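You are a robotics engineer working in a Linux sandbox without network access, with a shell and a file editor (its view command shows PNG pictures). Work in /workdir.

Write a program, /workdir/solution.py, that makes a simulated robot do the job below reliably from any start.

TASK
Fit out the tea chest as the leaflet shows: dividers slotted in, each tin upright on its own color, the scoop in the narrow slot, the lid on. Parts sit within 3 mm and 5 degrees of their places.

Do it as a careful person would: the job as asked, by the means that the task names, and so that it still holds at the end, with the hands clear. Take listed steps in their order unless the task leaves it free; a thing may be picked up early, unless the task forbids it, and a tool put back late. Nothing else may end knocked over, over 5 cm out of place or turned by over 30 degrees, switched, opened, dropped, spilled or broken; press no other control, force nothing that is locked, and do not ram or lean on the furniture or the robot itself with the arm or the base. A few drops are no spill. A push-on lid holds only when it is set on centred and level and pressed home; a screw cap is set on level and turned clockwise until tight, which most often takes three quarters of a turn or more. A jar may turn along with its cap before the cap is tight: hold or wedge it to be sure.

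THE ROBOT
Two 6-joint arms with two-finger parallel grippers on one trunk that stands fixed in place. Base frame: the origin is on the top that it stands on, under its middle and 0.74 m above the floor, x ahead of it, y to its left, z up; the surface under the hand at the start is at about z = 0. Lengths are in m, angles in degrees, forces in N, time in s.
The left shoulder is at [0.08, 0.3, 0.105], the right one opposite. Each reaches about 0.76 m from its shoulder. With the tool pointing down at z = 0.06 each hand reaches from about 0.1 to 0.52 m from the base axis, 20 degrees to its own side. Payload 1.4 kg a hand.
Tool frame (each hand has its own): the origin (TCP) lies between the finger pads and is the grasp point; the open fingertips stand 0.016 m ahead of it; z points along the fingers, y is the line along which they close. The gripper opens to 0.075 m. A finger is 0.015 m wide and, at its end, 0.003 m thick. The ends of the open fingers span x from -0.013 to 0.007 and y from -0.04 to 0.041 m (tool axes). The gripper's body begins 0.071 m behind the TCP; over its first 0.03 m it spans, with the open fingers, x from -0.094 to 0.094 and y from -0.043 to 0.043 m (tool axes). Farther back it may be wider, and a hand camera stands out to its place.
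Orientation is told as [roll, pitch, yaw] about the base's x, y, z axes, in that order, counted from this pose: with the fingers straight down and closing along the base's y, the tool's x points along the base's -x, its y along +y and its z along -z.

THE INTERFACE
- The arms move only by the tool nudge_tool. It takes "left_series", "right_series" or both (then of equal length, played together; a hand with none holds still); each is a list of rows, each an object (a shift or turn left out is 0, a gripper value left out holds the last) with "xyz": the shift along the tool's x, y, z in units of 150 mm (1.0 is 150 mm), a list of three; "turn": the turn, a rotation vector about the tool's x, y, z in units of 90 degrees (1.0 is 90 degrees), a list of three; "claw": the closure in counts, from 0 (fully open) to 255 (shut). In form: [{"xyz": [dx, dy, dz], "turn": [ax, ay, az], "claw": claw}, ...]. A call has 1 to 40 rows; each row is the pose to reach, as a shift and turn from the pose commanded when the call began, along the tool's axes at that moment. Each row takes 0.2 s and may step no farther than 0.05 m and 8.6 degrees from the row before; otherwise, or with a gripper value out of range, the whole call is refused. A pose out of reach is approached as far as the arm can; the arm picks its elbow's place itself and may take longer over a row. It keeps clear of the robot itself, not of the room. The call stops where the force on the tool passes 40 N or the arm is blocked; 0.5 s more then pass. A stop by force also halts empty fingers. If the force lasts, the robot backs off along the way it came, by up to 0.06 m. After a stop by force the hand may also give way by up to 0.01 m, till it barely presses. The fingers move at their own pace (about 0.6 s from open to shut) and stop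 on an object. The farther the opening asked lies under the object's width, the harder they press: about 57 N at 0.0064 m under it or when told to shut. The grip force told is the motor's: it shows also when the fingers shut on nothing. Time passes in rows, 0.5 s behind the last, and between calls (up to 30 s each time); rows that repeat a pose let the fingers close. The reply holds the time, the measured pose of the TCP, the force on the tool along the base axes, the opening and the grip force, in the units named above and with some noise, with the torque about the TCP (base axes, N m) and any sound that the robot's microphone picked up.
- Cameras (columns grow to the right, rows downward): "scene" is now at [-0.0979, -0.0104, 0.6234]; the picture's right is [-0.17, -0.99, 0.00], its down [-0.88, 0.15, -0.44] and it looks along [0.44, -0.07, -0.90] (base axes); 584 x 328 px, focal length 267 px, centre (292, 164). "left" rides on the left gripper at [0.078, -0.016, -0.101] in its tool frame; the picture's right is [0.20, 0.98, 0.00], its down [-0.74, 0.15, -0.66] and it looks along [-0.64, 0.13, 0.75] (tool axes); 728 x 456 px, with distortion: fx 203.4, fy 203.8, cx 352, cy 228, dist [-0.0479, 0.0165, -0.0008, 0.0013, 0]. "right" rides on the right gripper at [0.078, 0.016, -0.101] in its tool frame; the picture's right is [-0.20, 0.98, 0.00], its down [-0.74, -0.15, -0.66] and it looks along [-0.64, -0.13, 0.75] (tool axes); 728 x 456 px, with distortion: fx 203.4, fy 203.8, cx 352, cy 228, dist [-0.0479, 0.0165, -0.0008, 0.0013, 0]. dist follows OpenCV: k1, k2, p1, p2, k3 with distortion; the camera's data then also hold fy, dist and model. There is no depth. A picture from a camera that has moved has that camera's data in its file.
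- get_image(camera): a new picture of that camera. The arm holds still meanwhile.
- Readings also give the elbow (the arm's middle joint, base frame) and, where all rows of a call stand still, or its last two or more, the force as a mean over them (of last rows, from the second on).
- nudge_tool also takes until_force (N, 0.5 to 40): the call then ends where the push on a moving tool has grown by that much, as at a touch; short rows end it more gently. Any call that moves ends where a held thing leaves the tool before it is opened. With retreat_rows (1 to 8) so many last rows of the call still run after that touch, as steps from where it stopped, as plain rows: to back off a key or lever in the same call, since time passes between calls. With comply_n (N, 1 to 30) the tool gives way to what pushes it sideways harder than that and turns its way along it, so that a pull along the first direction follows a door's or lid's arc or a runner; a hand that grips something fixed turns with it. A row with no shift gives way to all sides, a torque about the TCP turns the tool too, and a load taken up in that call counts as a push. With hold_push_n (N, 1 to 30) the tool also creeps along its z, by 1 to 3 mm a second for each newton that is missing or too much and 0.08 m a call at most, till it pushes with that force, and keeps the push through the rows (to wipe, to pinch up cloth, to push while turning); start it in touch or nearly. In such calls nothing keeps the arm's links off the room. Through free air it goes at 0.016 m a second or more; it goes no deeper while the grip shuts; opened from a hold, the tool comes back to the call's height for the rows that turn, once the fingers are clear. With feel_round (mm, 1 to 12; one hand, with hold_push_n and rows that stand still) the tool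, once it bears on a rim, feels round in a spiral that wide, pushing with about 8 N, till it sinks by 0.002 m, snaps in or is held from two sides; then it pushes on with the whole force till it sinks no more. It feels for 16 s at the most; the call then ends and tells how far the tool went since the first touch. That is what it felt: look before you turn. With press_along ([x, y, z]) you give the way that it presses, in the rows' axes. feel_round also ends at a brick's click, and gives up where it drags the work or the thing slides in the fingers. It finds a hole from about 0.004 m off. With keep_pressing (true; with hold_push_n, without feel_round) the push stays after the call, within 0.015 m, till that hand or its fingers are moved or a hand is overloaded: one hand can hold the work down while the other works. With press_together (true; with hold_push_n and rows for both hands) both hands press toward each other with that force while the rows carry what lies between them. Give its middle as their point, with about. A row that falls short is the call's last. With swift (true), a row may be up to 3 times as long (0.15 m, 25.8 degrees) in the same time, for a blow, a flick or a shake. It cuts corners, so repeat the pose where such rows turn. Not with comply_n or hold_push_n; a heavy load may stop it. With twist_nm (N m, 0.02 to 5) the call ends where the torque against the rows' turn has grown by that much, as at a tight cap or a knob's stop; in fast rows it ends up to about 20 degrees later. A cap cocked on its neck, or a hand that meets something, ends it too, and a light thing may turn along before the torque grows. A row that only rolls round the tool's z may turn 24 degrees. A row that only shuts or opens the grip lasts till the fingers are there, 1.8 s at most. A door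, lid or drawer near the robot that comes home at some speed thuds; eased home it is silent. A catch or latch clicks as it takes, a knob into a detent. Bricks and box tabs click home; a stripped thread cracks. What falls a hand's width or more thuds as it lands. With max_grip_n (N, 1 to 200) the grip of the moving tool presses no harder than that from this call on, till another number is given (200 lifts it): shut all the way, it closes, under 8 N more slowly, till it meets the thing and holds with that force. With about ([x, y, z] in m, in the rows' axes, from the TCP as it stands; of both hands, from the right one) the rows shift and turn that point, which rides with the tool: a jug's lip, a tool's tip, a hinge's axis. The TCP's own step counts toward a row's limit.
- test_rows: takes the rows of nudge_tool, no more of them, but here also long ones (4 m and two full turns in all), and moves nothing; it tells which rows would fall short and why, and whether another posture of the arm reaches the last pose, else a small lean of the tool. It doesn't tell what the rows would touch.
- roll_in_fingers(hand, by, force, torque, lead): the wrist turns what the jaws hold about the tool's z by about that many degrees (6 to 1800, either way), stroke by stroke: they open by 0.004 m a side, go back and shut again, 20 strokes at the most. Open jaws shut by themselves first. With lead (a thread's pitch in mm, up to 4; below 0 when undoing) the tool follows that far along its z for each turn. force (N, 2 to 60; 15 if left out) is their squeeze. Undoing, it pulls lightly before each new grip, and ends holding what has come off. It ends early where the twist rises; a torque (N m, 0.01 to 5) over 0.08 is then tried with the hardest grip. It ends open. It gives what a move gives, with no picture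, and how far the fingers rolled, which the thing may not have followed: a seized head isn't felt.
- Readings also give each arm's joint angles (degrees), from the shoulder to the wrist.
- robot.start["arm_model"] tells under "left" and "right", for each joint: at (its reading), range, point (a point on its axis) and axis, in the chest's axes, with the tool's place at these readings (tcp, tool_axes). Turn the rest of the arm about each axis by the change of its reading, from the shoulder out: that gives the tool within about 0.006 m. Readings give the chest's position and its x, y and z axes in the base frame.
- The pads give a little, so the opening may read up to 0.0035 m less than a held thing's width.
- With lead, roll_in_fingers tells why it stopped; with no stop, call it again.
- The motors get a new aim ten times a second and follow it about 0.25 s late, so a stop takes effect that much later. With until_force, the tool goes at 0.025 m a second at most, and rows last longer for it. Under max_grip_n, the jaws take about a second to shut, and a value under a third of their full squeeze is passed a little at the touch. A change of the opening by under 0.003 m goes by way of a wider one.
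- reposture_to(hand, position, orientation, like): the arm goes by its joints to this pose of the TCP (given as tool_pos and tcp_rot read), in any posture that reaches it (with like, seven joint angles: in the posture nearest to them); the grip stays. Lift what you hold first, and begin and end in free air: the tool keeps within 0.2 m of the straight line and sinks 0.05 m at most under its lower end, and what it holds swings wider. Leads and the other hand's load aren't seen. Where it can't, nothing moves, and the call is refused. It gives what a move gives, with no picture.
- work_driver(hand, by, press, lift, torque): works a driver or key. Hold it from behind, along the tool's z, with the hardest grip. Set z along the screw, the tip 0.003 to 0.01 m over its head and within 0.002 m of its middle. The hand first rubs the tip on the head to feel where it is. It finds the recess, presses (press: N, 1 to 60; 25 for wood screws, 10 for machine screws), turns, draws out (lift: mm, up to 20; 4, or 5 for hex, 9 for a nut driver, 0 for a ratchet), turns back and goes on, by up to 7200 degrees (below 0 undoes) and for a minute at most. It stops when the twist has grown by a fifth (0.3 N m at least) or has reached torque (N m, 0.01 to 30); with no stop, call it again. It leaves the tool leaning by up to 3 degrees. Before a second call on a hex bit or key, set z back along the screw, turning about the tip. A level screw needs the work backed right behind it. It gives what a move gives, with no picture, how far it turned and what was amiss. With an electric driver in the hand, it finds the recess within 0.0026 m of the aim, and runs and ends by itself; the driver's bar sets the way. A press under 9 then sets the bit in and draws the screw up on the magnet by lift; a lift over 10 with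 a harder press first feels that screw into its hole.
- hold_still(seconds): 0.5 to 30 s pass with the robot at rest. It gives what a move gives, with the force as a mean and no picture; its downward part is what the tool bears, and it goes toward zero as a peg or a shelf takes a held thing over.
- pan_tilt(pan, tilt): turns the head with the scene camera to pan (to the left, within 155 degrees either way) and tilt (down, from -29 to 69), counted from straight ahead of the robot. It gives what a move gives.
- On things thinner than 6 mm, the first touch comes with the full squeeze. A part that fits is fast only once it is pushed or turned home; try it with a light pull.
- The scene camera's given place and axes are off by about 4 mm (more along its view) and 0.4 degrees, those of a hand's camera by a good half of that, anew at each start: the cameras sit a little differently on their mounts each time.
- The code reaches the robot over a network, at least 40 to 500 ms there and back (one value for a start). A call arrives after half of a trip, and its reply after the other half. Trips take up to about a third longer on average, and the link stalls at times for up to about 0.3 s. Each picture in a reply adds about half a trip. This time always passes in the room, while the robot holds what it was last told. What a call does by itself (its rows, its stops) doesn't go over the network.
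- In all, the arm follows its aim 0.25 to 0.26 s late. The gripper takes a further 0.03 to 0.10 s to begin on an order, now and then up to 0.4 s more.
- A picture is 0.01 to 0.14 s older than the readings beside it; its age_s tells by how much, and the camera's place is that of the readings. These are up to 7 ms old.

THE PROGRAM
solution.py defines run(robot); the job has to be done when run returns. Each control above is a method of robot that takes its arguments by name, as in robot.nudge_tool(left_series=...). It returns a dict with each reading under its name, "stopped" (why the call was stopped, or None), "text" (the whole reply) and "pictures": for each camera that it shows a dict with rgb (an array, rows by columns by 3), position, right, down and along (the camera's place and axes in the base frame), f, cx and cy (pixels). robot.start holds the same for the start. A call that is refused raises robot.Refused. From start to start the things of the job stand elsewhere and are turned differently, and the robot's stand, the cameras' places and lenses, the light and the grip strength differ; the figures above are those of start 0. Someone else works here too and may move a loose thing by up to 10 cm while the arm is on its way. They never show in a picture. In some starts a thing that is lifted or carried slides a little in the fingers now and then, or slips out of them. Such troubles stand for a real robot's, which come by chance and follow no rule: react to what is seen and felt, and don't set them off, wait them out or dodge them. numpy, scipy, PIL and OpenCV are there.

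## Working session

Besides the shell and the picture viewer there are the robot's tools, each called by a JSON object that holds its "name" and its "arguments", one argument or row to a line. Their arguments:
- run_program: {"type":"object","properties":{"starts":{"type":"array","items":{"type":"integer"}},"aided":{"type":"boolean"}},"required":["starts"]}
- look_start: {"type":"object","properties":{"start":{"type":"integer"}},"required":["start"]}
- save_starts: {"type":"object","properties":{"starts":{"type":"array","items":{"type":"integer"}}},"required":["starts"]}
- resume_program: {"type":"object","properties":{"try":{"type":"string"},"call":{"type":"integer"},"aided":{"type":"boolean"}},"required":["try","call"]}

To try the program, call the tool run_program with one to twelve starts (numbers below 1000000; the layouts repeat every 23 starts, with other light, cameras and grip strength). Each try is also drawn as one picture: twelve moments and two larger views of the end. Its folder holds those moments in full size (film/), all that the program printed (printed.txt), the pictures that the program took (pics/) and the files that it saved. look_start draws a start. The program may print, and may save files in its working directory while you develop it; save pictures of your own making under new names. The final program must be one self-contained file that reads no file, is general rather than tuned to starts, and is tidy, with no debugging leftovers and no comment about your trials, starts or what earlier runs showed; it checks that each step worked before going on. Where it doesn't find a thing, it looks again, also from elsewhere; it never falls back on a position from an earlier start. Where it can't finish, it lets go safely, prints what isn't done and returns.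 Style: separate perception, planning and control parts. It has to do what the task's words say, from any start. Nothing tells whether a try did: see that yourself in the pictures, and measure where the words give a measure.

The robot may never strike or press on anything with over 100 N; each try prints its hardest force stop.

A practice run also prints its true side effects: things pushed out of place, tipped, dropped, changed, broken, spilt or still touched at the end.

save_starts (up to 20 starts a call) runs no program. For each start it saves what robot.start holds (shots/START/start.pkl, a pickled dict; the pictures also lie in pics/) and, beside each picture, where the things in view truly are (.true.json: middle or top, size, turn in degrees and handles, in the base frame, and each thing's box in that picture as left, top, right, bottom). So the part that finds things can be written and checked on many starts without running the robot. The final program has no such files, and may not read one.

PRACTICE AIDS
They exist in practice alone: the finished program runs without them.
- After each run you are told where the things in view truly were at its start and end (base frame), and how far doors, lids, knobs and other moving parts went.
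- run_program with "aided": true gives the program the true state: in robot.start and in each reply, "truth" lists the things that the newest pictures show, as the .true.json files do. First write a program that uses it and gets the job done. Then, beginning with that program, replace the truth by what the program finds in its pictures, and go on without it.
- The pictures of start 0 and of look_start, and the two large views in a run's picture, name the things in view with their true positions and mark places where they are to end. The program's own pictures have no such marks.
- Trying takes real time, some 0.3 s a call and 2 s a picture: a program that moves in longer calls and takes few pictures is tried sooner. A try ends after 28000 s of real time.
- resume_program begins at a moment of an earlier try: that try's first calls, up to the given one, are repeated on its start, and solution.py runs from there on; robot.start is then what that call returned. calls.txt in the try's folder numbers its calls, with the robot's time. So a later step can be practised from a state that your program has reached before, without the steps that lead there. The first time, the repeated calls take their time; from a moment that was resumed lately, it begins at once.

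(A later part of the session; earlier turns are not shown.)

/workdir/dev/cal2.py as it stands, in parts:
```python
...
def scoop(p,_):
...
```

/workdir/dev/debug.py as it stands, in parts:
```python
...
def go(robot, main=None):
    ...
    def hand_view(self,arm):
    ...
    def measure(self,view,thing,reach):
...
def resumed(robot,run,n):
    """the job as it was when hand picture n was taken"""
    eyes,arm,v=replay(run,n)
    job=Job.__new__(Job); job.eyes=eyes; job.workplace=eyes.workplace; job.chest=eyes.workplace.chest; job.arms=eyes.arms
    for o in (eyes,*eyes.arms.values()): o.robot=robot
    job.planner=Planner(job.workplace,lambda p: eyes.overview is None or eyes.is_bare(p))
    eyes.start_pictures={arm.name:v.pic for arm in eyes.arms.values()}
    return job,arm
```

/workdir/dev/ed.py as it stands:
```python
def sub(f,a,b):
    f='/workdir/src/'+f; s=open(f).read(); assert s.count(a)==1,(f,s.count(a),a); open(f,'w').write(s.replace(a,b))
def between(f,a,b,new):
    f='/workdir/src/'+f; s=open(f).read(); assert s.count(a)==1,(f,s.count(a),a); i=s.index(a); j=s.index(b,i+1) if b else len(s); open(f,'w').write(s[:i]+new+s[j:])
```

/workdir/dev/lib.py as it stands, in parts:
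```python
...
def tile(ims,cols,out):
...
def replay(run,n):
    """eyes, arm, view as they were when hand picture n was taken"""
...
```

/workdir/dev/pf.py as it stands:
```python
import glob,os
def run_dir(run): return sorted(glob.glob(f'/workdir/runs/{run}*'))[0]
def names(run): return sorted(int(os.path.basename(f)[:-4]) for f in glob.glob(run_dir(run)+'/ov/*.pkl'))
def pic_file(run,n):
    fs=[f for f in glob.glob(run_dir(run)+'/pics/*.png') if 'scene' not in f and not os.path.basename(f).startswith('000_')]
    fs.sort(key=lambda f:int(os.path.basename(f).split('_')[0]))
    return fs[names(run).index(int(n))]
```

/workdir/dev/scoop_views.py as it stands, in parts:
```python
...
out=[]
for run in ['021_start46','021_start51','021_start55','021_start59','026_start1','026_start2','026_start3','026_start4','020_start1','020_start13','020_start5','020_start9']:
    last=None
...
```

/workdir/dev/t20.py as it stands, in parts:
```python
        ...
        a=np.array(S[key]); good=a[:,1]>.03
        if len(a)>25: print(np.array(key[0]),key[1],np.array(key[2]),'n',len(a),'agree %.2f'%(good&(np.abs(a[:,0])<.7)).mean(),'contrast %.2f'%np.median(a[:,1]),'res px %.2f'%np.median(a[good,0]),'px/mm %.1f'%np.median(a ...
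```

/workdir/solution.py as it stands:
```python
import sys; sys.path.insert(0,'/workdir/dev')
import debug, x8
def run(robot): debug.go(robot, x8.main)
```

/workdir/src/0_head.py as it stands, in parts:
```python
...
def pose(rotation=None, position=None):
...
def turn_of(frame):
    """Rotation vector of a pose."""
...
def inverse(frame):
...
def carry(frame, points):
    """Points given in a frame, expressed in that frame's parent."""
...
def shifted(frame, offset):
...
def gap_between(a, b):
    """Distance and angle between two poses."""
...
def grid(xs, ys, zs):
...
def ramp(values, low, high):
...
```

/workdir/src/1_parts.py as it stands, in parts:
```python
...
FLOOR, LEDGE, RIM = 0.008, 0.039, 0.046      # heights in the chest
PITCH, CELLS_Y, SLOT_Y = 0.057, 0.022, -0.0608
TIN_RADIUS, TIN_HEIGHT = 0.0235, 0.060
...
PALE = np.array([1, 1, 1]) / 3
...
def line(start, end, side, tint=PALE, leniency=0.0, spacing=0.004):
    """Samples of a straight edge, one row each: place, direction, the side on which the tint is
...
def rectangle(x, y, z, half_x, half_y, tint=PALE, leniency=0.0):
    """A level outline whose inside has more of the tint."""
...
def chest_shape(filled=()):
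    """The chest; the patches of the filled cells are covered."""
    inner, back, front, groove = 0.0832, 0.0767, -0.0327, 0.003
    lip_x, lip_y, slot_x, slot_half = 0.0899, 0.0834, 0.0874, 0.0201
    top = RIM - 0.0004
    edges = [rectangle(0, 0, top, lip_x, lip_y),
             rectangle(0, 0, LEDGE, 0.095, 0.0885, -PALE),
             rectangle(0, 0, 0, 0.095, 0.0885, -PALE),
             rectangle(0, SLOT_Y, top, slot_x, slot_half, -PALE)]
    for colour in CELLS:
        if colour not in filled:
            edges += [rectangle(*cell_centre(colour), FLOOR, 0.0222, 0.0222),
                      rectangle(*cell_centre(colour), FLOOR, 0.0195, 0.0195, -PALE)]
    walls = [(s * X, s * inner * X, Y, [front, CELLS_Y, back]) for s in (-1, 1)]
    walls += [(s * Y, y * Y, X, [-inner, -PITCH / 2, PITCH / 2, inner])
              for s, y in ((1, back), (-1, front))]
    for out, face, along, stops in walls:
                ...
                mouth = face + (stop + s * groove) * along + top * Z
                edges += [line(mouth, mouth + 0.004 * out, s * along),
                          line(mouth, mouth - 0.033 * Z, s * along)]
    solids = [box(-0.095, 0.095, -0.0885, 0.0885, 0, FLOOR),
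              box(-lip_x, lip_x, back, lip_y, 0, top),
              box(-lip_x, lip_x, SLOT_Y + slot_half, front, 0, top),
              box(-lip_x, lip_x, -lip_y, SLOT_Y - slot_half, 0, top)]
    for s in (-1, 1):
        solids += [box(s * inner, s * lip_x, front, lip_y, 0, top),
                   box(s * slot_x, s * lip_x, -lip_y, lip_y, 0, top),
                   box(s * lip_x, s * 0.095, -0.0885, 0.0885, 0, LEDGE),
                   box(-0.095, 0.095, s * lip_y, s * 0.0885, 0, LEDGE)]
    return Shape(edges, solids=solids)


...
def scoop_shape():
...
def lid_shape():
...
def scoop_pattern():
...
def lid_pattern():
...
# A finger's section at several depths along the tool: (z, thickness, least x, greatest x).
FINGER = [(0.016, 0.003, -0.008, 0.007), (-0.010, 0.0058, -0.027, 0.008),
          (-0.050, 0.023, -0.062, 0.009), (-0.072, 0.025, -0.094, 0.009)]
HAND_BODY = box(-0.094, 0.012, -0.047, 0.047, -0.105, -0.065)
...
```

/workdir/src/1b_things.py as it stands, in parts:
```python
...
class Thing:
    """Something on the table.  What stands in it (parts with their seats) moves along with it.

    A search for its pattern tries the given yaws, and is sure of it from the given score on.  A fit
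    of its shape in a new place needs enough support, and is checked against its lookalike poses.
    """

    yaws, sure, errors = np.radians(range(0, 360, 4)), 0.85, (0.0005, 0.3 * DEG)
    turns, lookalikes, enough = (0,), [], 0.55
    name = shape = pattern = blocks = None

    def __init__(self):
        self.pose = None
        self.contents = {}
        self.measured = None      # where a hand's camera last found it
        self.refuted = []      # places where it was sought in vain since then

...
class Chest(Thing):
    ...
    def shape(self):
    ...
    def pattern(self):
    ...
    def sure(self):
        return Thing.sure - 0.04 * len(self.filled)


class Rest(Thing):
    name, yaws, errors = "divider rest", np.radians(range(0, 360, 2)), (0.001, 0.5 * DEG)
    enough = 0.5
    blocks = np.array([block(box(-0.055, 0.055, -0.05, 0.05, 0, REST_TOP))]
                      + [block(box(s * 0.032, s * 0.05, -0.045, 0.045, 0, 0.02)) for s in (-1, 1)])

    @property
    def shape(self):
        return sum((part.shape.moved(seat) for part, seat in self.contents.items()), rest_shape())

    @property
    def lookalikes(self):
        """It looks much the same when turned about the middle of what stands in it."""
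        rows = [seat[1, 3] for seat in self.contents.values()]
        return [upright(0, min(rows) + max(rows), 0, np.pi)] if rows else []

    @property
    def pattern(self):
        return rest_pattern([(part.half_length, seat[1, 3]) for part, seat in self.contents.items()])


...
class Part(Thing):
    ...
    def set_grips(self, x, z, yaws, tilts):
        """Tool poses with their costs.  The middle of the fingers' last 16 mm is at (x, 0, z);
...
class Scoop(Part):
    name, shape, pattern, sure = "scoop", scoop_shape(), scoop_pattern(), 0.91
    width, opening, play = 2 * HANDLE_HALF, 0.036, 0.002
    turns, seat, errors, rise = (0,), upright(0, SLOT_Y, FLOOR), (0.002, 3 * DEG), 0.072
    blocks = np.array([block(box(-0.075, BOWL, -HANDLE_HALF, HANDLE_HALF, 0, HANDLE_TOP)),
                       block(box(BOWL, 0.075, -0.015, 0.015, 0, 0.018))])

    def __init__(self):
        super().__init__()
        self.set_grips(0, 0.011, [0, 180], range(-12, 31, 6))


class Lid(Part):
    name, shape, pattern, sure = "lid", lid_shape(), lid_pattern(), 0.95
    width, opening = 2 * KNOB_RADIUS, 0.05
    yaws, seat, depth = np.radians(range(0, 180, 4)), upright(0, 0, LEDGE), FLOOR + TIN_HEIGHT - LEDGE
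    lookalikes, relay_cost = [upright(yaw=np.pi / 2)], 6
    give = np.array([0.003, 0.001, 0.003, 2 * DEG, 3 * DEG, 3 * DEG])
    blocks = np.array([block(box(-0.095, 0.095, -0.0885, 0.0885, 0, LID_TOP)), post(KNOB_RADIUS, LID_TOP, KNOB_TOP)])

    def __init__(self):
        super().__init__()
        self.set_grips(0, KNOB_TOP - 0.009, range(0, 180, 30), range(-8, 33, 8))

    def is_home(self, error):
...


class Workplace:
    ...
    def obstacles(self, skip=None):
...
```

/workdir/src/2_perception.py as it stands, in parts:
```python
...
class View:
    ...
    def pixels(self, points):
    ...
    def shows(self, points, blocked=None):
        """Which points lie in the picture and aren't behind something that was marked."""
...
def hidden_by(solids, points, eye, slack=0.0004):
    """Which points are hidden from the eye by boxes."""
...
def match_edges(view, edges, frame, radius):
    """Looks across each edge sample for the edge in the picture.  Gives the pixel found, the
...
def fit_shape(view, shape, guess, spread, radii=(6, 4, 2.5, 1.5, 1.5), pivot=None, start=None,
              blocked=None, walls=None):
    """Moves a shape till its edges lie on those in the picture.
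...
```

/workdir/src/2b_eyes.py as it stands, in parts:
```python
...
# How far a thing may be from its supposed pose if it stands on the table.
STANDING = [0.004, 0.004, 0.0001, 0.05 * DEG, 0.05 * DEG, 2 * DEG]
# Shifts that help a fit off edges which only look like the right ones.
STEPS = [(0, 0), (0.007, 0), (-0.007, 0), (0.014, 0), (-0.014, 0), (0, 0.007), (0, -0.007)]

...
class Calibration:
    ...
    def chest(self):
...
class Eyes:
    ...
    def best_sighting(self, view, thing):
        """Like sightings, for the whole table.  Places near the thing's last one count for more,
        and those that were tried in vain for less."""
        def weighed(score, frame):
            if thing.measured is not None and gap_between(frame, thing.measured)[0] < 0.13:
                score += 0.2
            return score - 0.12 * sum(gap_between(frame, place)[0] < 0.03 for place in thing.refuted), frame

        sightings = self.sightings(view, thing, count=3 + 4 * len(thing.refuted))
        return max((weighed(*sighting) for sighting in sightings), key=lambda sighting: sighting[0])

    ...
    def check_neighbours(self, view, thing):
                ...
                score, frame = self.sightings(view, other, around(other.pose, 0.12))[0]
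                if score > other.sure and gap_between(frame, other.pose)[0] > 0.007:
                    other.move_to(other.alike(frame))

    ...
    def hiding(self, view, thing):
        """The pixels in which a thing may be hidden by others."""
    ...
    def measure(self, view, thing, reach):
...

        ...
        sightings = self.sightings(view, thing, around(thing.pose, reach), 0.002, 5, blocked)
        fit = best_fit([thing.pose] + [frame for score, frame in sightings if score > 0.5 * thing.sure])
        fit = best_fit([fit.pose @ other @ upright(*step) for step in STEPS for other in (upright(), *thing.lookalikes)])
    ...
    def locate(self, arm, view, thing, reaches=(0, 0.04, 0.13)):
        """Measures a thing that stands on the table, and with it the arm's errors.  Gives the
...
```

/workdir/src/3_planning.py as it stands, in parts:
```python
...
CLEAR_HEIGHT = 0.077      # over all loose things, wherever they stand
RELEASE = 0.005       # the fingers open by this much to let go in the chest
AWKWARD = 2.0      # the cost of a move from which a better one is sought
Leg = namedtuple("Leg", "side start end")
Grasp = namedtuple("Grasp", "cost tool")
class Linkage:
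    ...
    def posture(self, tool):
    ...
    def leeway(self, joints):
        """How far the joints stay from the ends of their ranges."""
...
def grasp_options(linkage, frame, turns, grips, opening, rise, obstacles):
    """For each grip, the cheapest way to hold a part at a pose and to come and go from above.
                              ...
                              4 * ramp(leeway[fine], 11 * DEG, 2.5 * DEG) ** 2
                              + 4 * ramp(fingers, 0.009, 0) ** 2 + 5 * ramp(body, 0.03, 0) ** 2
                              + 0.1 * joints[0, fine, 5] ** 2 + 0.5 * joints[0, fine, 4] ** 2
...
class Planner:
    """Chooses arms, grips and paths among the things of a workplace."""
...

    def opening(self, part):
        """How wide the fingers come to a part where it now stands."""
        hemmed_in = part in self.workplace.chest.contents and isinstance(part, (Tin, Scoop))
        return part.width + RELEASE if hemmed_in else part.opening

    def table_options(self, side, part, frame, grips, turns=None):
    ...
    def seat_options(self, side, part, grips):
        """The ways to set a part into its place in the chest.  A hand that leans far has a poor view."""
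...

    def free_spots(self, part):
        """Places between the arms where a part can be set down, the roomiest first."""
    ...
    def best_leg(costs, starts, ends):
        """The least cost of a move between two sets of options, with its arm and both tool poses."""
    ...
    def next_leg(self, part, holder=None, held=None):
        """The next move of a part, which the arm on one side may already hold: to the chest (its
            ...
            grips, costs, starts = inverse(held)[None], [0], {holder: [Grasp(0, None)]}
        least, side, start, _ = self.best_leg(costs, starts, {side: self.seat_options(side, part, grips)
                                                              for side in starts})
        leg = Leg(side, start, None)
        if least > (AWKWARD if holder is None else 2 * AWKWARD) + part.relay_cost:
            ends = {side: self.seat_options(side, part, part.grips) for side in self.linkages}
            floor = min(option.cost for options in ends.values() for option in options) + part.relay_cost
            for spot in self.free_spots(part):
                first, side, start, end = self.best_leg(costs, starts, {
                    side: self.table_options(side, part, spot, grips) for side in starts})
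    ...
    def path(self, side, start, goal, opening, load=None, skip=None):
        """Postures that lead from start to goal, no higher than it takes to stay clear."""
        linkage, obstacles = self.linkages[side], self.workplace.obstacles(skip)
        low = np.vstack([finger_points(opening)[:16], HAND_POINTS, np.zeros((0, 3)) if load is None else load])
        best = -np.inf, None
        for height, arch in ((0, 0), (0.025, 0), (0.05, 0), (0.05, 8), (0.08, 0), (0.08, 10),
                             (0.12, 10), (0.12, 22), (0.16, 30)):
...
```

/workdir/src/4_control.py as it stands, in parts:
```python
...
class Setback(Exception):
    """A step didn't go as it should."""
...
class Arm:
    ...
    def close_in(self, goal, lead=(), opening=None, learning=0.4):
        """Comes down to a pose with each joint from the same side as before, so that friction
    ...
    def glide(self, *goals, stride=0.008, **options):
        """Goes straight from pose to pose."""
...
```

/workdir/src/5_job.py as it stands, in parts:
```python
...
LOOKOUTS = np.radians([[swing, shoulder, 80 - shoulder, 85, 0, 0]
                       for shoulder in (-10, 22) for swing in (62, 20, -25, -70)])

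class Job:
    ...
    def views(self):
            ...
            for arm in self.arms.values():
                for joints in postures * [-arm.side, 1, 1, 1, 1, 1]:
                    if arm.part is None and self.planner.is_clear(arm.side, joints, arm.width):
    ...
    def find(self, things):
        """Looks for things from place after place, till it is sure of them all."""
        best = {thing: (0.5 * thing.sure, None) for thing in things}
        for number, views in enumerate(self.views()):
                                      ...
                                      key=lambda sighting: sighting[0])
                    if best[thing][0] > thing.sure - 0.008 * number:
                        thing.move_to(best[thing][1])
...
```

View /workdir/view/a.png

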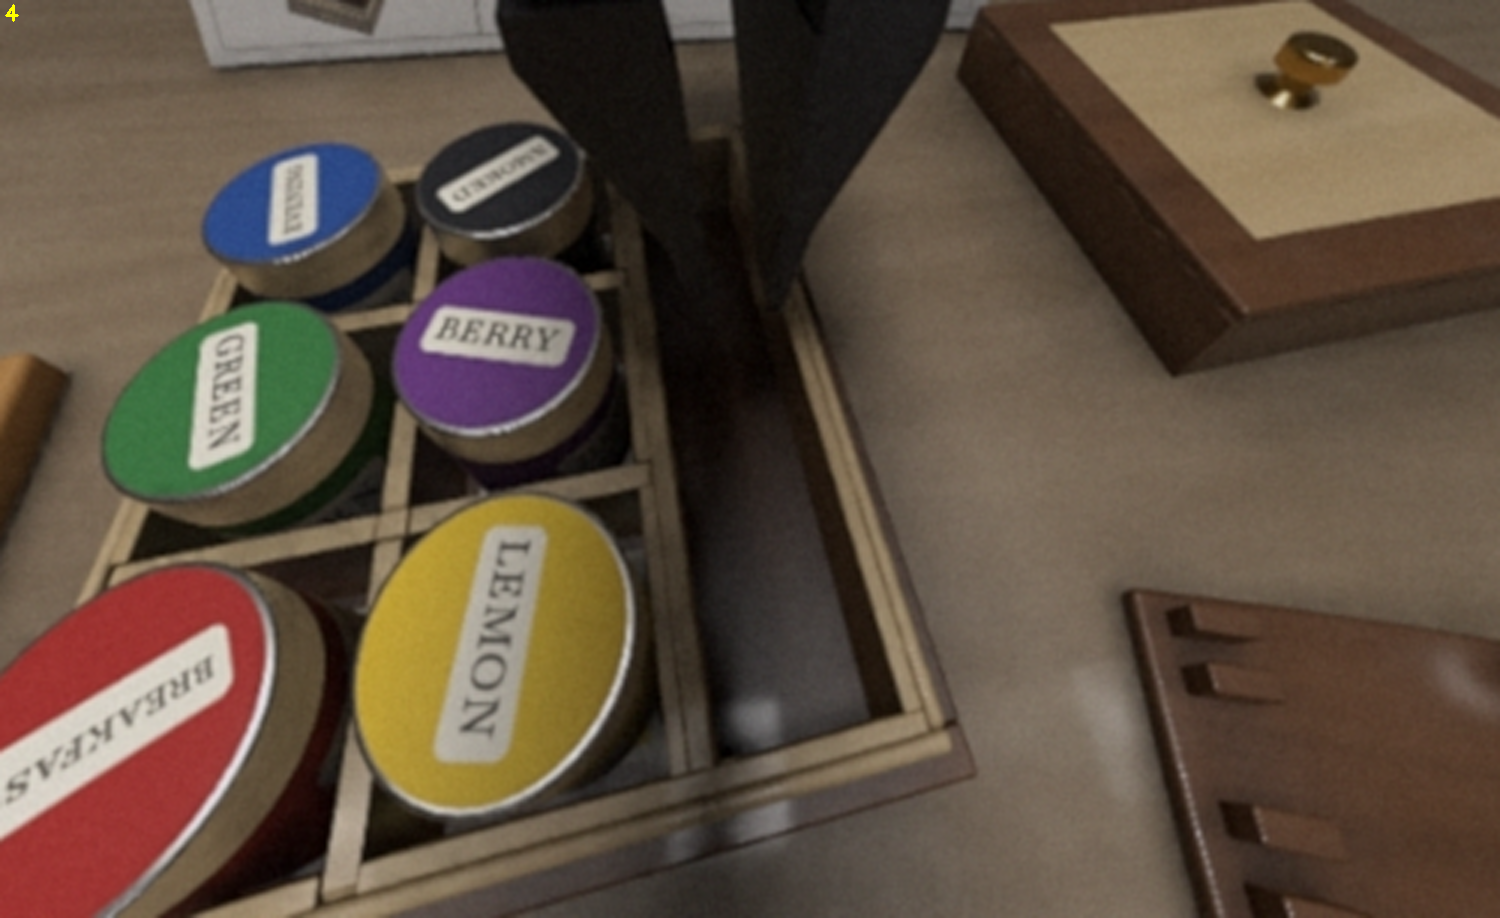

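View /workdir/runs/032_start8/pics/000_scene.png

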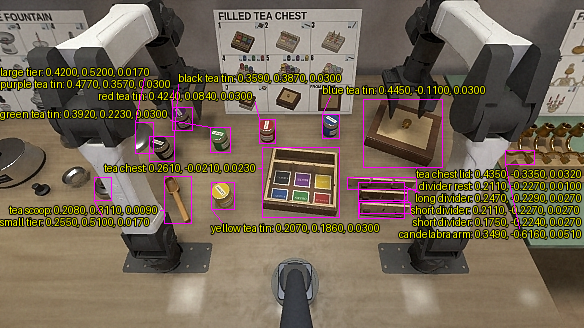

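```bash
cd /workdir; sed -n 1,8p runs/029_start2/trace.txt | cut -c1-100
cat > dev/x8.py <<'E'
from lib import *
import debug
def main(robot):
    job,arm=debug.resumed(robot,'029_start2',13); chest=job.chest; eyes=job.eyes
    S=job.workplace.scoop
    tool=min(job.planner.seat_options(arm.side,S,S.grips[[2,10]]),key=lambda o:o.cost).tool
    rel=inverse(chest.pose)@tool
    def look(tag,wall=0):
        seen=eyes.locate(arm,eyes.hand_view(arm),chest); t=inverse(seen)@arm.tool
        zt=(RIM-t[2,3])/t[2,2]; p=carry(t,zt*Z)
        print('>>',tag,'tcp',(t[:3,3]*1000).round(1),'rim z_tool %.1f thick %.2f'%(zt*1000,(abs(p[1]-wall)-arm.width/2)*1000),'roll',np.degrees(turn_of(t@inverse(rel))).round(2),(chest.pose[:2,3]*1000).round(1)); return seen
    job.go(arm,arm.linkage.posture(shifted(tool,0.06*Z)),0.013)
    seen=look('above')
    for wall,s in ((-0.0808,-1),(-0.0407,1),(-0.0327,-1),(0.0767,1)):
        for z in (0.036,0.030):
            g=rel.copy(); g[2,3]=z; g[1,3]=wall-s*(0.021 if wall<-0.035 else 0.024)
            if wall==-0.0407: g[1,3]=-0.059
            if wall==-0.0808: g[1,3]=-0.059
            arm.glide(shifted(arm.tool,(0.075-arm.tool[2,3])*Z))
            arm.close_in(shifted(seen@g,0.03*Z)); seen=look('over'); arm.close_in(shifted(seen@g,0.03*Z))
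            arm.glide(seen@g,stride=0.004)
            for dy in (7,10,13):
                h=g.copy(); h[1,3]+=s*(dy+(3 if wall>-0.035 else 0))/1000; arm.glide(seen@h,stride=0.003); look(f'wall {wall} z{z} dy{dy}',wall)
            arm.glide(seen@g,stride=0.004)
    arm.glide(shifted(arm.tool,0.06*Z))
E
```

```text
  find 006 {'che': 1.09, 'lid': 1.16, 'div': 1.18, 'blu': 0.99, 'gre': 0.94, 'red': 0.88, 'bla': 0.9
== long divider
  plan long divider -1  0.06
    [012] divider rest r0 sup 0.24 n 151 d [-0.8  3.6 -3. ] [ 3.5  3.  -0.6]
    [012] divider rest r0.04 sup 0.72 n 477 d [-6.   5.   1.5] [ 0.3  0.6 -1.4]
    [012] long divider within sup 0.60 n 174 [ 0.    0.05 -0.01] [ 0.2  0.  -0. ]
    [014] divider rest r0 sup 0.76 n 480 d [-0.2 -0.2 -0.1] [ 0.  0. -0.]
    [014] long divider within sup 0.67 n 198 [ 0.06 -0.02  0.  ] [ 0.1  0.  -0. ]
```

```bash
cd /workdir; sed -i "s/'029_start2',13/'029_start2',12/" dev/x8.py
```

```text
(no output)
```

{"name": "resume_program", "arguments": {
  "try": "029_start2",
  "call": 12
}}

```text
start 2: the program ran to its end; ended at 195 s after 99 calls; force stops 0; side effects: none; picture: runs/033_start2/film.png
truly, at the start (base frame, m): tea chest middle [0.301, -0.272, 0.023], turned 6.0 degrees; long divider middle [0.221, -0.479, 0.027], turned -102.0 degrees; short divider middle [0.186, -0.471, 0.027], turned -102.0 degrees; short divider middle [0.151, -0.464, 0.027], turned -102.0 degrees; red tea tin middle [0.078, -0.075, 0.03], turned 157.0 degrees; green tea tin middle [0.313, -0.038, 0.03], turned -91.0 degrees; blue tea tin middle [0.522, 0.077, 0.03], turned 152.0 degrees; yellow tea tin middle [0.454, -0.053, 0.03], turned 106.0 degrees; purple tea tin middle [0.202, 0.062, 0.03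], turned -4.0 degrees; black tea tin middle [0.131, -0.162, 0.03], turned -162.0 degrees; tea scoop middle [0.27, -0.116, 0.009], turned -166.0 degrees; tea chest lid middle [0.407, -0.564, 0.032], turned -84.0 degrees; large tier middle [0.42, 0.22, 0.017], turned -90.0 degrees; medium tier middle [0.44, 0.385, 0.017], turned -90.0 degrees; crown middle [0.275, 0.315, 0.011], turned -90.0 degrees; small tier middle [0.255, 0.21, 0.017], turned -90.0 degrees
truly, at the end (base frame, m): tea chest middle [0.303, -0.273, 0.023], turned 5.0 degrees; long divider middle [0.221, -0.479, 0.027], turned -102.0 degrees; short divider middle [0.186, -0.471, 0.027], turned -102.0 degrees; short divider middle [0.151, -0.464, 0.027], turned -102.0 degrees; red tea tin middle [0.078, -0.075, 0.03], turned 157.0 degrees; green tea tin middle [0.313, -0.038, 0.03], turned -91.0 degrees; blue tea tin middle [0.522, 0.077, 0.03], turned 152.0 degrees; yellow tea tin middle [0.454, -0.053, 0.03], turned 106.0 degrees; purple tea tin middle [0.202, 0.062, 0.03], turned -4.0 degrees; black tea tin middle [0.131, -0.162, 0.03], turned -162.0 degrees; tea scoop middle [0.27, -0.116, 0.009], turned -166.0 degrees; tea chest lid middle [0.407, -0.564, 0.032], turned -84.0 degrees; divider rest middle [0.186, -0.471, 0.01], turned -102.0 degrees; leaflet middle [0.619, -0.28, 0.133], turned -90.0 degrees; small tier middle [0.255, 0.21, 0.017], turned -90.0 degrees
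```

```bash
cd /workdir; grep ">>\|!!\|Error" runs/033_start2/trace.txt | grep -v over | cut -c1-220 | head -40
```

```text
>> above tcp [ -5.1 -67.2  86.1] rim z_tool 40.1 thick 61.32 roll [-0.49 -0.4  -0.55] [ 304.9 -273.1]
>> wall -0.0808 z0.036 dy7 tcp [  0.2 -62.1  36.4] rim z_tool -9.6 thick 12.17 roll [ 1.4  -0.12 -0.55] [ 305.4 -275. ]
>> wall -0.0808 z0.036 dy10 tcp [  0.1 -62.5  36.8] rim z_tool -9.2 thick 12.01 roll [ 1.73 -0.15 -0.07] [ 305.2 -275.5]
>> wall -0.0808 z0.036 dy13 tcp [  0.1 -62.6  37. ] rim z_tool -9.0 thick 11.85 roll [ 2.12 -0.23  0.14] [ 304.8 -276.2]
>> wall -0.0808 z0.03 dy7 tcp [  0.  -59.8  30.2] rim z_tool -15.9 thick 14.47 roll [ 1.01  0.12 -0.06] [ 304.8 -275.8]
>> wall -0.0808 z0.03 dy10 tcp [  0.1 -59.9  30.9] rim z_tool -15.1 thick 14.37 roll [1.93 0.1  0.01] [ 304.5 -276.8]
>> wall -0.0808 z0.03 dy13 tcp [  0.  -60.   31.3] rim z_tool -14.7 thick 14.14 roll [2.38 0.05 0.16] [ 304.1 -277.4]
>> wall -0.0407 z0.036 dy7 tcp [  1.3 -54.9  35. ] rim z_tool -11.0 thick 7.86 roll [-0.54 -0.15  0.14] [ 303.6 -275.8]
>> wall -0.0407 z0.036 dy10 tcp [  1.4 -55.   35.3] rim z_tool -10.7 thick 7.73 roll [-1.62 -0.21  0.12] [ 303.2 -275.4]
>> wall -0.0407 z0.036 dy13 tcp [  1.5 -54.9  35.9] rim z_tool -10.1 thick 7.56 roll [-2.42 -0.21  0.14] [ 302.7 -275.2]
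>> wall -0.0407 z0.03 dy7 tcp [  1.1 -57.3  30.1] rim z_tool -15.9 thick 9.98 roll [-1.47 -0.08  0.31] [ 302.7 -275.4]
>> wall -0.0407 z0.03 dy10 tcp [  1.2 -57.2  31. ] rim z_tool -15.0 thick 9.64 roll [-2.38 -0.15  0.22] [ 302.3 -274.8]
>> wall -0.0407 z0.03 dy13 tcp [  1.2 -57.1  31.1] rim z_tool -14.9 thick 9.65 roll [-2.75 -0.1   0.1 ] [ 302.  -274.2]
>> wall -0.0327 z0.036 dy7 tcp [  1.2 -17.7  35.2] rim z_tool -10.8 thick 8.76 roll [-0.16  0.02  0.18] [ 303.6 -277. ]
>> wall -0.0327 z0.036 dy10 tcp [  1.2 -18.4  36.1] rim z_tool -9.9 thick 7.98 roll [ 0.56 -0.27  0.14] [ 303.8 -277.2]
>> wall -0.0327 z0.036 dy13 tcp [  1.2 -18.4  36.5] rim z_tool -9.5 thick 7.88 roll [ 1.18 -0.31  0.03] [ 304.1 -277.7]
>> wall -0.0327 z0.03 dy7 tcp [ -0.3 -15.2  28.7] rim z_tool -17.3 thick 11.19 roll [ 0.13  0.28 -0.14] [ 303.9 -277.6]
>> wall -0.0327 z0.03 dy10 tcp [ -0.3 -15.1  29.1] rim z_tool -16.9 thick 11.05 roll [ 1.09  0.27 -0.11] [ 304. -278.]
>> wall -0.0327 z0.03 dy13 tcp [ -0.2 -15.1  29.7] rim z_tool -16.3 thick 11.00 roll [ 1.96  0.24 -0.03] [ 304.  -278.6]
>> wall 0.0767 z0.036 dy7 tcp [ 1.3 62.6 35.6] rim z_tool -10.4 thick 7.71 roll [-0.57 -0.24  0.2 ] [ 301.5 -277.8]
>> wall 0.0767 z0.036 dy10 tcp [ 1.4 62.7 35.9] rim z_tool -10.1 thick 7.58 roll [-0.79 -0.29  0.27] [ 300.9 -277.3]
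>> wall 0.0767 z0.036 dy13 tcp [ 1.5 62.9 36.6] rim z_tool -9.4 thick 7.35 roll [-1.39 -0.11  0.3 ] [ 300.7 -277.3]
>> wall 0.0767 z0.03 dy7 tcp [ 2.1 60.3 29.8] rim z_tool -16.2 thick 9.98 roll [-0.57 -0.21  0.16] [ 301.  -277.9]
>> wall 0.0767 z0.03 dy10 tcp [ 2.3 60.1 29.9] rim z_tool -16.1 thick 9.96 roll [-1.53 -0.44  0.23] [ 300.9 -277.6]
>> wall 0.0767 z0.03 dy13 tcp [ 2.2 60.3 30.8] rim z_tool -15.3 thick 9.82 roll [-2.02 -0.51  0.27] [ 300.4 -276.4]
```

```bash
cd /workdir/dev; cat > t23.py <<'E'
from lib import *
ims=[]
for run,n in (('033_start2',4),('029_start1',40)):
    n=min(names(run),key=lambda k:abs(k-n))
    eyes,arm,v=replay(run,n); c=eyes.workplace.chest
    f=eyes.measure(v,c,0.04); print(f.support)
    # rectified view on the rim plane
    xs=np.arange(-0.1,0.1,0.00015); ys=np.arange(-0.02,-0.095,-0.00015)
    P=grid(xs,ys,[RIM-0.0004]).reshape(len(xs),len(ys),3).transpose(1,0,2)
    im=cv2.remap(v.pic['rgb'][:,:,::-1].copy(),v.pixels(carry(f.pose,P)).astype(np.float32),None,cv2.INTER_CUBIC)
    im=(255*(im/255.)**0.7).astype(np.uint8)
    for y in (-32.7,-40.7,-76.7,-80.8,-83.4):
        r=int((-0.02-y/1000)/0.00015)
        for x in range(0,len(xs),60): cv2.line(im,(x,r),(x+6,r),(0,255,0))
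    for x in (83.2,87.4,89.9):
        for s in(-1,1):
            q=int((s*x/1000+0.1)/0.00015)
            for y in range(0,len(ys),40): cv2.line(im,(q,y),(q,y+6),(0,255,0))
    ims.append(im); print(carry(inverse(f.pose),v.pose[:3,3]))
tile(ims,1,'/workdir/view/a.png')
E
python3 t23.py
```

```text
0.3714666319990693
[-0.083 -0.057  0.17 ]
0.8347104447448556
[0.057 0.042 0.199]
```

View /workdir/view/a.png

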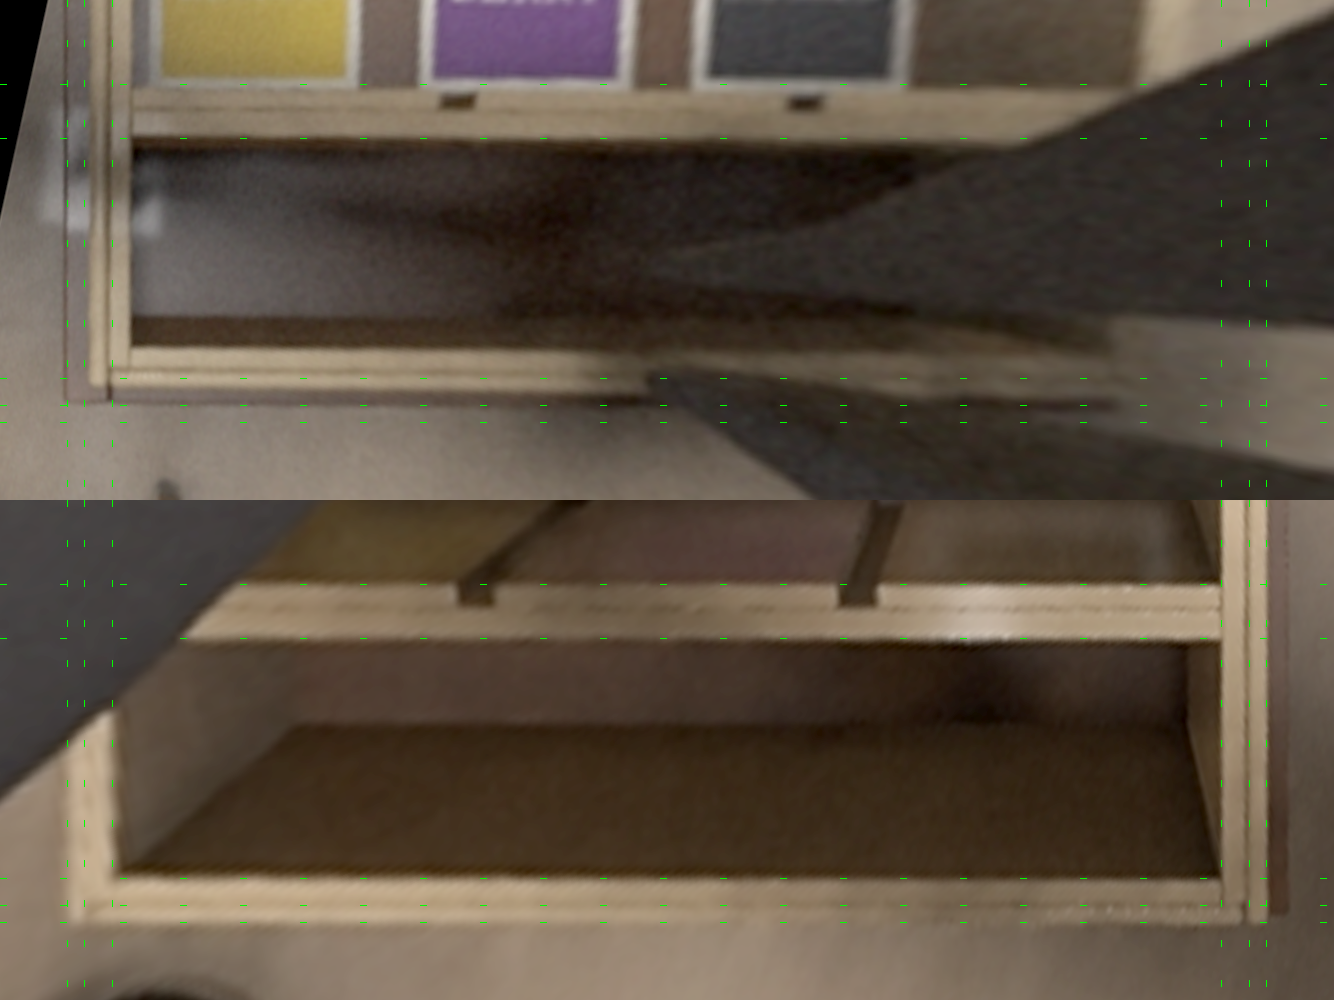

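```bash
cd /workdir/dev; python3 - <<'E'
from ed import *
sub('1_parts.py',"PITCH, CELLS_Y, SLOT_Y = 0.057, 0.022, -0.0608","PITCH, CELLS_Y, SLOT_Y = 0.057, 0.022, -0.0587")
sub('1_parts.py',"    lip_x, lip_y, slot_x, slot_half = 0.0899, 0.0834, 0.0874, 0.0201\n","    lip_x, lip_y, slot_half = 0.0899, 0.0834, 0.018\n")
sub('1_parts.py',"rectangle(0, SLOT_Y, top, slot_x, slot_half, -PALE)","rectangle(0, SLOT_Y, top, inner, slot_half, -PALE)")
sub('1_parts.py',"""        solids += [box(s * inner, s * lip_x, front, lip_y, 0, top),
                   box(s * slot_x, s * lip_x, -lip_y, lip_y, 0, top),
""","""        solids += [box(s * inner, s * lip_x, -lip_y, lip_y, 0, top),
""")
sub('1_parts.py',"""(-0.010, 0.0058, -0.027, 0.008),
          (-0.050, 0.023, -0.062, 0.009)""","""(-0.010, 0.0078, -0.027, 0.008),
          (-0.050, 0.024, -0.062, 0.009)""")
E
cat > t24.py <<'E'
from lib import *
import collections,re
S=collections.defaultdict(list)
def key(e):
    ax=np.abs(e[3:6]).argmax(); p=(e[:3]*1000).round(1)
    return ('xyz'[ax],)+tuple(float(x) if i!=ax else 0 for i,x in enumerate(p))+(tuple(e[6:9].round()*np.sign(e[9])+0),)
sup=[]
for run in ('029_start1','029_start2','026_start3','026_start4'):
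    tr=open(run_dir(run)+'/trace.txt').read()
    ns=sorted({int(m) for m in re.findall(r'\[(\d+)\] chest r0 sup 0\.[5-9]',tr)})[:110:4]
    for n in ns:
        eyes,arm,v=replay(run,n); c=eyes.workplace.chest
        if arm.part is not None: arm.part.pose=arm.tool@arm.held
        f=eyes.measure(v,c,0); sup.append(f.support); shape=c.shape; b=eyes.hiding(v,c)
        e=shape.edges[~hidden_by(shape.solids,shape.edges[:,:3],carry(inverse(f.pose),v.pose[:3,3]))]; e=e[v.shows(carry(f.pose,e[:,:3]),b)]
        fo,nn,k=match_edges(v,e,f.pose,2.5); r=((fo-v.pixels(carry(f.pose,e[:,:3])))*nn).sum(1)
        for ei,ri,ki in zip(e,r,k): S[key(ei)].append((ri,ki))
print(np.mean(sup),len(sup))
for k,x in sorted(S.items()):
    x=np.array(x)
    if len(x)>150: 
        ag=np.mean((np.abs(x[:,0])<0.7)&(x[:,1]>0.03))
        if ag<0.62: print(k[:4],np.array(k[4]),len(x),'agree %.2f'%ag,'med %.2f'%np.median(x[:,0]),'contrast %.2f'%np.median(x[:,1]))
E
python3 t24.py
```

```text
0.7340205824870711 76
('x', 0, -88.5, 39.0) [ 0. -1.  0.] 1298 agree 0.25 med 0.17 contrast 0.04
('x', 0, -35.5, 46.0) [0. 1. 0.] 230 agree 0.04 med 0.99 contrast 0.24
('x', 0, -34.3, 46.0) [0. 1. 0.] 207 agree 0.59 med -0.50 contrast 0.23
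('x', 0, 19.0, 45.6) [ 0. -1.  0.] 171 agree 0.62 med 0.48 contrast 0.20
('x', 0, 78.3, 46.0) [ 0. -1.  0.] 175 agree 0.38 med -0.87 contrast 0.26
('x', 0, 79.5, 46.0) [ 0. -1.  0.] 180 agree 0.21 med 1.05 contrast 0.28
('y', -95.0, 0, 39.0) [-1.  0.  0.] 1417 agree 0.54 med 0.03 contrast 0.11
('y', -26.0, 0, 8.0) [0. 0. 1.] 428 agree 0.61 med 0.03 contrast 0.12
('y', 95.0, 0, 39.0) [1. 0. 0.] 1526 agree 0.58 med -0.00 contrast 0.12
('z', -83.2, 19.0, 0) [ 0. -1.  0.] 173 agree 0.18 med 0.54 contrast 0.03
('z', -83.2, 25.0, 0) [0. 1. 0.] 208 agree 0.44 med 0.24 contrast 0.08
('z', -31.5, -32.7, 0) [-1.  0.  0.] 265 agree 0.45 med 0.10 contrast 0.07
('z', -31.5, 76.7, 0) [-1.  0.  0.] 214 agree 0.49 med -0.08 contrast 0.10
('z', -25.5, -32.7, 0) [1. 0. 0.] 331 agree 0.47 med -0.05 contrast 0.11
('z', -25.5, 76.7, 0) [1. 0. 0.] 255 agree 0.55 med -0.01 contrast 0.18
('z', 25.5, -32.7, 0) [-1.  0.  0.] 378 agree 0.38 med -0.04 contrast 0.05
('z', 25.5, 76.7, 0) [-1.  0.  0.] 268 agree 0.61 med -0.11 contrast 0.21
('z', 31.5, 76.7, 0) [1. 0. 0.] 254 agree 0.55 med 0.07 contrast 0.17
```

```bash
cd /workdir/dev; python3 - <<'E'
from ed import *
sub('2b_eyes.py','''        """Like sightings, for the whole table.  Places near the thing's last one count for more,
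        and those that were tried in vain for less."""
        def weighed(score, frame):
            if thing.measured is not None and gap_between(frame, thing.measured)[0] < 0.13:
                score += 0.2
            return score - 0.12 * sum(gap_between(frame, place)[0] < 0.03 for place in thing.refuted), frame

        sightings = self.sightings(view, thing, count=3 + 4 * len(thing.refuted))
''','''        """Searches the whole table.  The edges of the thing's shape add to the score of its pattern.
        Places near its last one count for more, and those that were tried in vain for less."""
        def weighed(score, frame):
            if score > 0.4:
                score += 0.6 * fit_shape(view, thing.shape, frame, ROUGHLY, (3, 2, 1.5)).support
            if thing.measured is not None and gap_between(frame, thing.measured)[0] < 0.13:
                score += 0.15
            return score - 0.2 * sum(gap_between(frame, place)[0] < 0.03 for place in thing.refuted), frame

        sightings = self.sightings(view, thing, count=4 + 4 * len(thing.refuted))
''')
sub('2b_eyes.py','''STANDING = [0.004, 0.004, 0.0001, 0.05 * DEG, 0.05 * DEG, 2 * DEG]
''','''STANDING = [0.004, 0.004, 0.0001, 0.05 * DEG, 0.05 * DEG, 2 * DEG]
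ROUGHLY = [0.004, 0.004, 0.0005, 0.2 * DEG, 0.2 * DEG, 4 * DEG]
''')
sub('2b_eyes.py',"if score > other.sure and gap_between","if score > other.likely and gap_between")
sub('2b_eyes.py',"if score > 0.5 * thing.sure])","if score > 0.5 * thing.likely])")
sub('1b_things.py','''    A search for its pattern tries the given yaws, and is sure of it from the given score on.  A fit
    of its shape in a new place needs enough support, and is checked against its lookalike poses.
    """

    yaws, sure, errors = np.radians(range(0, 360, 4)), 0.85, (0.0005, 0.3 * DEG)
''','''    A search for its pattern tries the given yaws.  From one score on the thing is likely to be there,
    and from another, to which its edges add, it is sure to be.  A fit of its shape in a new place
    needs enough support, and is checked against its lookalike poses.
    """

    yaws, likely, sure, errors = np.radians(range(0, 360, 4)), 0.85, 1.27, (0.0005, 0.3 * DEG)
''')
sub('1b_things.py',"        return Thing.sure - 0.04 * len(self.filled)","        return 1.2 - 0.03 * len(self.filled)")
sub('1b_things.py',"    enough = 0.5\n","    sure, enough = 1.2, 0.5\n")
sub('1b_things.py','name, shape, pattern, sure = "scoop", scoop_shape(), scoop_pattern(), 0.91','name, shape, pattern, likely = "scoop", scoop_shape(), scoop_pattern(), 0.91')
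sub('1b_things.py','name, shape, pattern, sure = "lid", lid_shape(), lid_pattern(), 0.95','name, shape, pattern, likely, sure = "lid", lid_shape(), lid_pattern(), 0.95, 1.4')
sub('1b_things.py',"self.set_grips(0, 0.011, [0, 180], range(-12, 31, 6))","self.set_grips(0, 0.0155, [0, 180], range(-12, 31, 6))")
sub('5_job.py',"for swing in (62, 20, -25, -70)])","for swing in (70, 25, -20, -62)])")
sub('5_job.py',"postures * [-arm.side, 1, 1, 1, 1, 1]","postures * [arm.side, 1, 1, 1, 1, 1]")
sub('5_job.py',"(0.5 * thing.sure, None)","(0.7 * thing.sure, None)")
sub('5_job.py',"thing.sure - 0.008 * number:","thing.sure:")
sub('3_planning.py',"RELEASE = 0.005 ","RELEASE = 0.004 ")
sub('3_planning.py','''        hemmed_in = part in self.workplace.chest.contents and isinstance(part, (Tin, Scoop))
        return part.width + RELEASE if hemmed_in else part.opening
''','''        hemmed_in = part in self.workplace.chest.contents and isinstance(part, (Tin, Scoop))
        return part.width + RELEASE if hemmed_in else part.opening
''')
E
grep -n "RELEASE\|\.opening(" ../src/*.py
```

```text
../src/3_planning.py:7:RELEASE = 0.004       # the fingers open by this much to let go in the chest
../src/3_planning.py:171:        return part.width + RELEASE if hemmed_in else part.opening
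../src/3_planning.py:175:        return grasp_options(self.linkages[side], frame, turns or part.turns, grips, self.opening(part),
../src/3_planning.py:181:                                part.width + RELEASE, part.depth + 0.012, self.workplace.obstacles(part))
../src/5_job.py:96:        self.travel(arm, arm.linkage.posture(shifted(tool, part.rise * Z)), self.planner.opening(part))
../src/5_job.py:103:        opening = self.planner.opening(part)
../src/5_job.py:172:        self.let_go(arm, self.planner.opening(part), 0.05)
../src/5_job.py:237:                    arm.set_fingers(min(arm.width + RELEASE, arm.OPEN))
```

```bash
cd /workdir/dev; python3 - <<'E'
from ed import *
between('3_planning.py',"        least, side, start, _ = self.best_leg(costs, starts, {side: self.seat_options(side, part, grips)","            for spot in self.free_spots(part):\n                first",'''        least, side, start, _ = self.best_leg(costs, starts, {side: self.seat_options(side, part, grips)
                                                              for side in starts})
        leg = Leg(side, start, None)
        ends = {side: self.seat_options(side, part, part.grips) for side in self.linkages}
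        floor = min(option.cost for options in ends.values() for option in options) + part.relay_cost
        if least > floor + (AWKWARD if holder is None else 2 * AWKWARD):
''')
sub('3_planning.py','''        linkage, obstacles = self.linkages[side], self.workplace.obstacles(skip)
        low =''','''        linkage, obstacles = self.linkages[side], self.workplace.obstacles(skip)
        if linkage.leeway(goal) < -2 * DEG:
            raise Setback("a place is out of the arm's reach")
        low =''')
sub('debug.py',"    eyes.start_pictures={arm.name:v.pic for arm in eyes.arms.values()}\n","    robot.start={'pictures':{arm.name:v.pic for arm in eyes.arms.values()}}\n") if False else None
s=open('debug.py').read().replace("    eyes.start_pictures={arm.name:v.pic for arm in eyes.arms.values()}\n","    robot.start={'pictures':{arm.name:v.pic for arm in eyes.arms.values()}}\n"); open('debug.py','w').write(s)
E
sed -n '/def next_leg/,/return leg/p' ../src/3_planning.py
cat > t25.py <<'E'
from lib import *
eyes,arm,v=replay('029_start2',320); w=eyes.workplace; P=Planner(w,lambda p:True)
for s in (1,-1): print([round(o.cost,1) for o in P.seat_options(s,w.scoop,w.scoop.grips)])
print(P.next_leg(w.scoop))
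E
python3 t25.py
```

```text
    def next_leg(self, part, holder=None, held=None):
        """The next move of a part, which the arm on one side may already hold: to the chest (its
        end is then None), or first to a tool pose over the table, to be taken anew from there."""
        if holder is None:
            grips, costs = part.grips, part.grip_costs
            starts = {side: self.table_options(side, part, part.pose, grips) for side in self.linkages}
        else:
            grips, costs, starts = inverse(held)[None], [0], {holder: [Grasp(0, None)]}
        least, side, start, _ = self.best_leg(costs, starts, {side: self.seat_options(side, part, grips)
                                                              for side in starts})
        leg = Leg(side, start, None)
        ends = {side: self.seat_options(side, part, part.grips) for side in self.linkages}
        floor = min(option.cost for options in ends.values() for option in options) + part.relay_cost
        if least > floor + (AWKWARD if holder is None else 2 * AWKWARD):
            for spot in self.free_spots(part):
                first, side, start, end = self.best_leg(costs, starts, {
                    side: self.table_options(side, part, spot, grips) for side in starts})
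                if first + floor < least:
                    here = {side: self.table_options(side, part, spot, part.grips) for side in self.linkages}
                    cost = first + self.best_leg(part.grip_costs, here, ends)[0] + part.relay_cost
                    if cost < least:
                        least, leg = cost, Leg(side, start, end)
                    if least < floor + AWKWARD:
                        break
        print("  plan", part.name, leg.side, "relay" if leg.end is not None else "", round(least, 2))  #DBG
        if not np.isfinite(least):
            raise Setback(f"no arm can bring the {part.name} to its place")
        return leg
[np.float64(inf), np.float64(inf), np.float64(inf), np.float64(inf), np.float64(inf), np.float64(inf), np.float64(inf), np.float64(inf), np.float64(inf), np.float64(inf), np.float64(inf), np.float64(inf), np.float64(inf), np.float64(inf), np.float64(inf), np.float64(inf)]
[np.float64(inf), np.float64(inf), np.float64(inf), np.float64(inf), np.float64(inf), np.float64(inf), np.float64(inf), np.float64(inf), np.float64(inf), np.float64(inf), np.float64(2.6), np.float64(3.3), np.float64(inf), np.float64(inf), np.float64(inf), np.float64(inf)]
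  plan scoop -1 relay 7.01
Leg(side=-1, start=array([[-0.973, -0.208, -0.102,  0.274],
       [-0.207,  0.978, -0.022, -0.12 ],
       [ 0.105,  0.   , -0.995,  0.023],
       [ 0.   ,  0.   ,  0.   ,  1.   ]]), end=array([[-0.497,  0.866, -0.052,  0.24 ],
       [ 0.861,  0.5  ,  0.091,  0.019],
       [ 0.105,  0.   , -0.995,  0.023],
       [ 0.   ,  0.   ,  0.   ,  1.   ]]))
```

```bash
cd /workdir/dev; python3 - <<'E'
from ed import *
between('3_planning.py',"    def opening(self, part):","    def free_spots",'''    def is_hemmed_in(self, part):
        return part in self.workplace.chest.contents and isinstance(part, (Tin, Scoop))

    def opening(self, part):
        """How wide the fingers come to a part where it now stands."""
        return part.width + RELEASE if self.is_hemmed_in(part) else part.opening

    def table_options(self, side, part, frame, grips, turns=None):
        """The ways to take a part from, or set it down at, a place."""
        return grasp_options(self.linkages[side], frame, turns or part.turns, grips,
                             part.width if self.is_hemmed_in(part) else part.opening,
                             part.rise, self.workplace.obstacles(part))

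    def seat_options(self, side, part, grips):
        """The ways to set a part into its place in the chest.  A hand that leans far has a poor view."""
        options = grasp_options(self.linkages[side], self.workplace.chest.pose @ part.seat, part.turns, grips,
                                part.width, part.depth + 0.012, self.workplace.obstacles(part))
        return [Grasp(cost + 6 * ramp(-np.arcsin(tool[2, 0]), 16 * DEG, 36 * DEG), tool) for cost, tool in options]

''')
sub('3_planning.py',"4 * ramp(fingers, 0.009, 0) ** 2","4 * ramp(fingers, 0.01, 0) ** 2")
E
sed -i 's/print(\[round(o.cost,1)/print([float(round(o.cost,1))/' t25.py; python3 t25.py | head -3; cd ..;  printf "import sys; sys.path.insert(0,'/workdir/dev')\nimport debug\ndef run(robot): debug.go(robot)\n" > solution.py
```

```text
[inf, inf, inf, inf, inf, inf, inf, inf, inf, inf, inf, inf, inf, inf, inf, inf]
[inf, inf, inf, inf, inf, inf, inf, inf, inf, 3.4, 2.4, 2.9, 3.2, 4.1, 6.4, 9.4]
  plan scoop -1 relay 6.76
```

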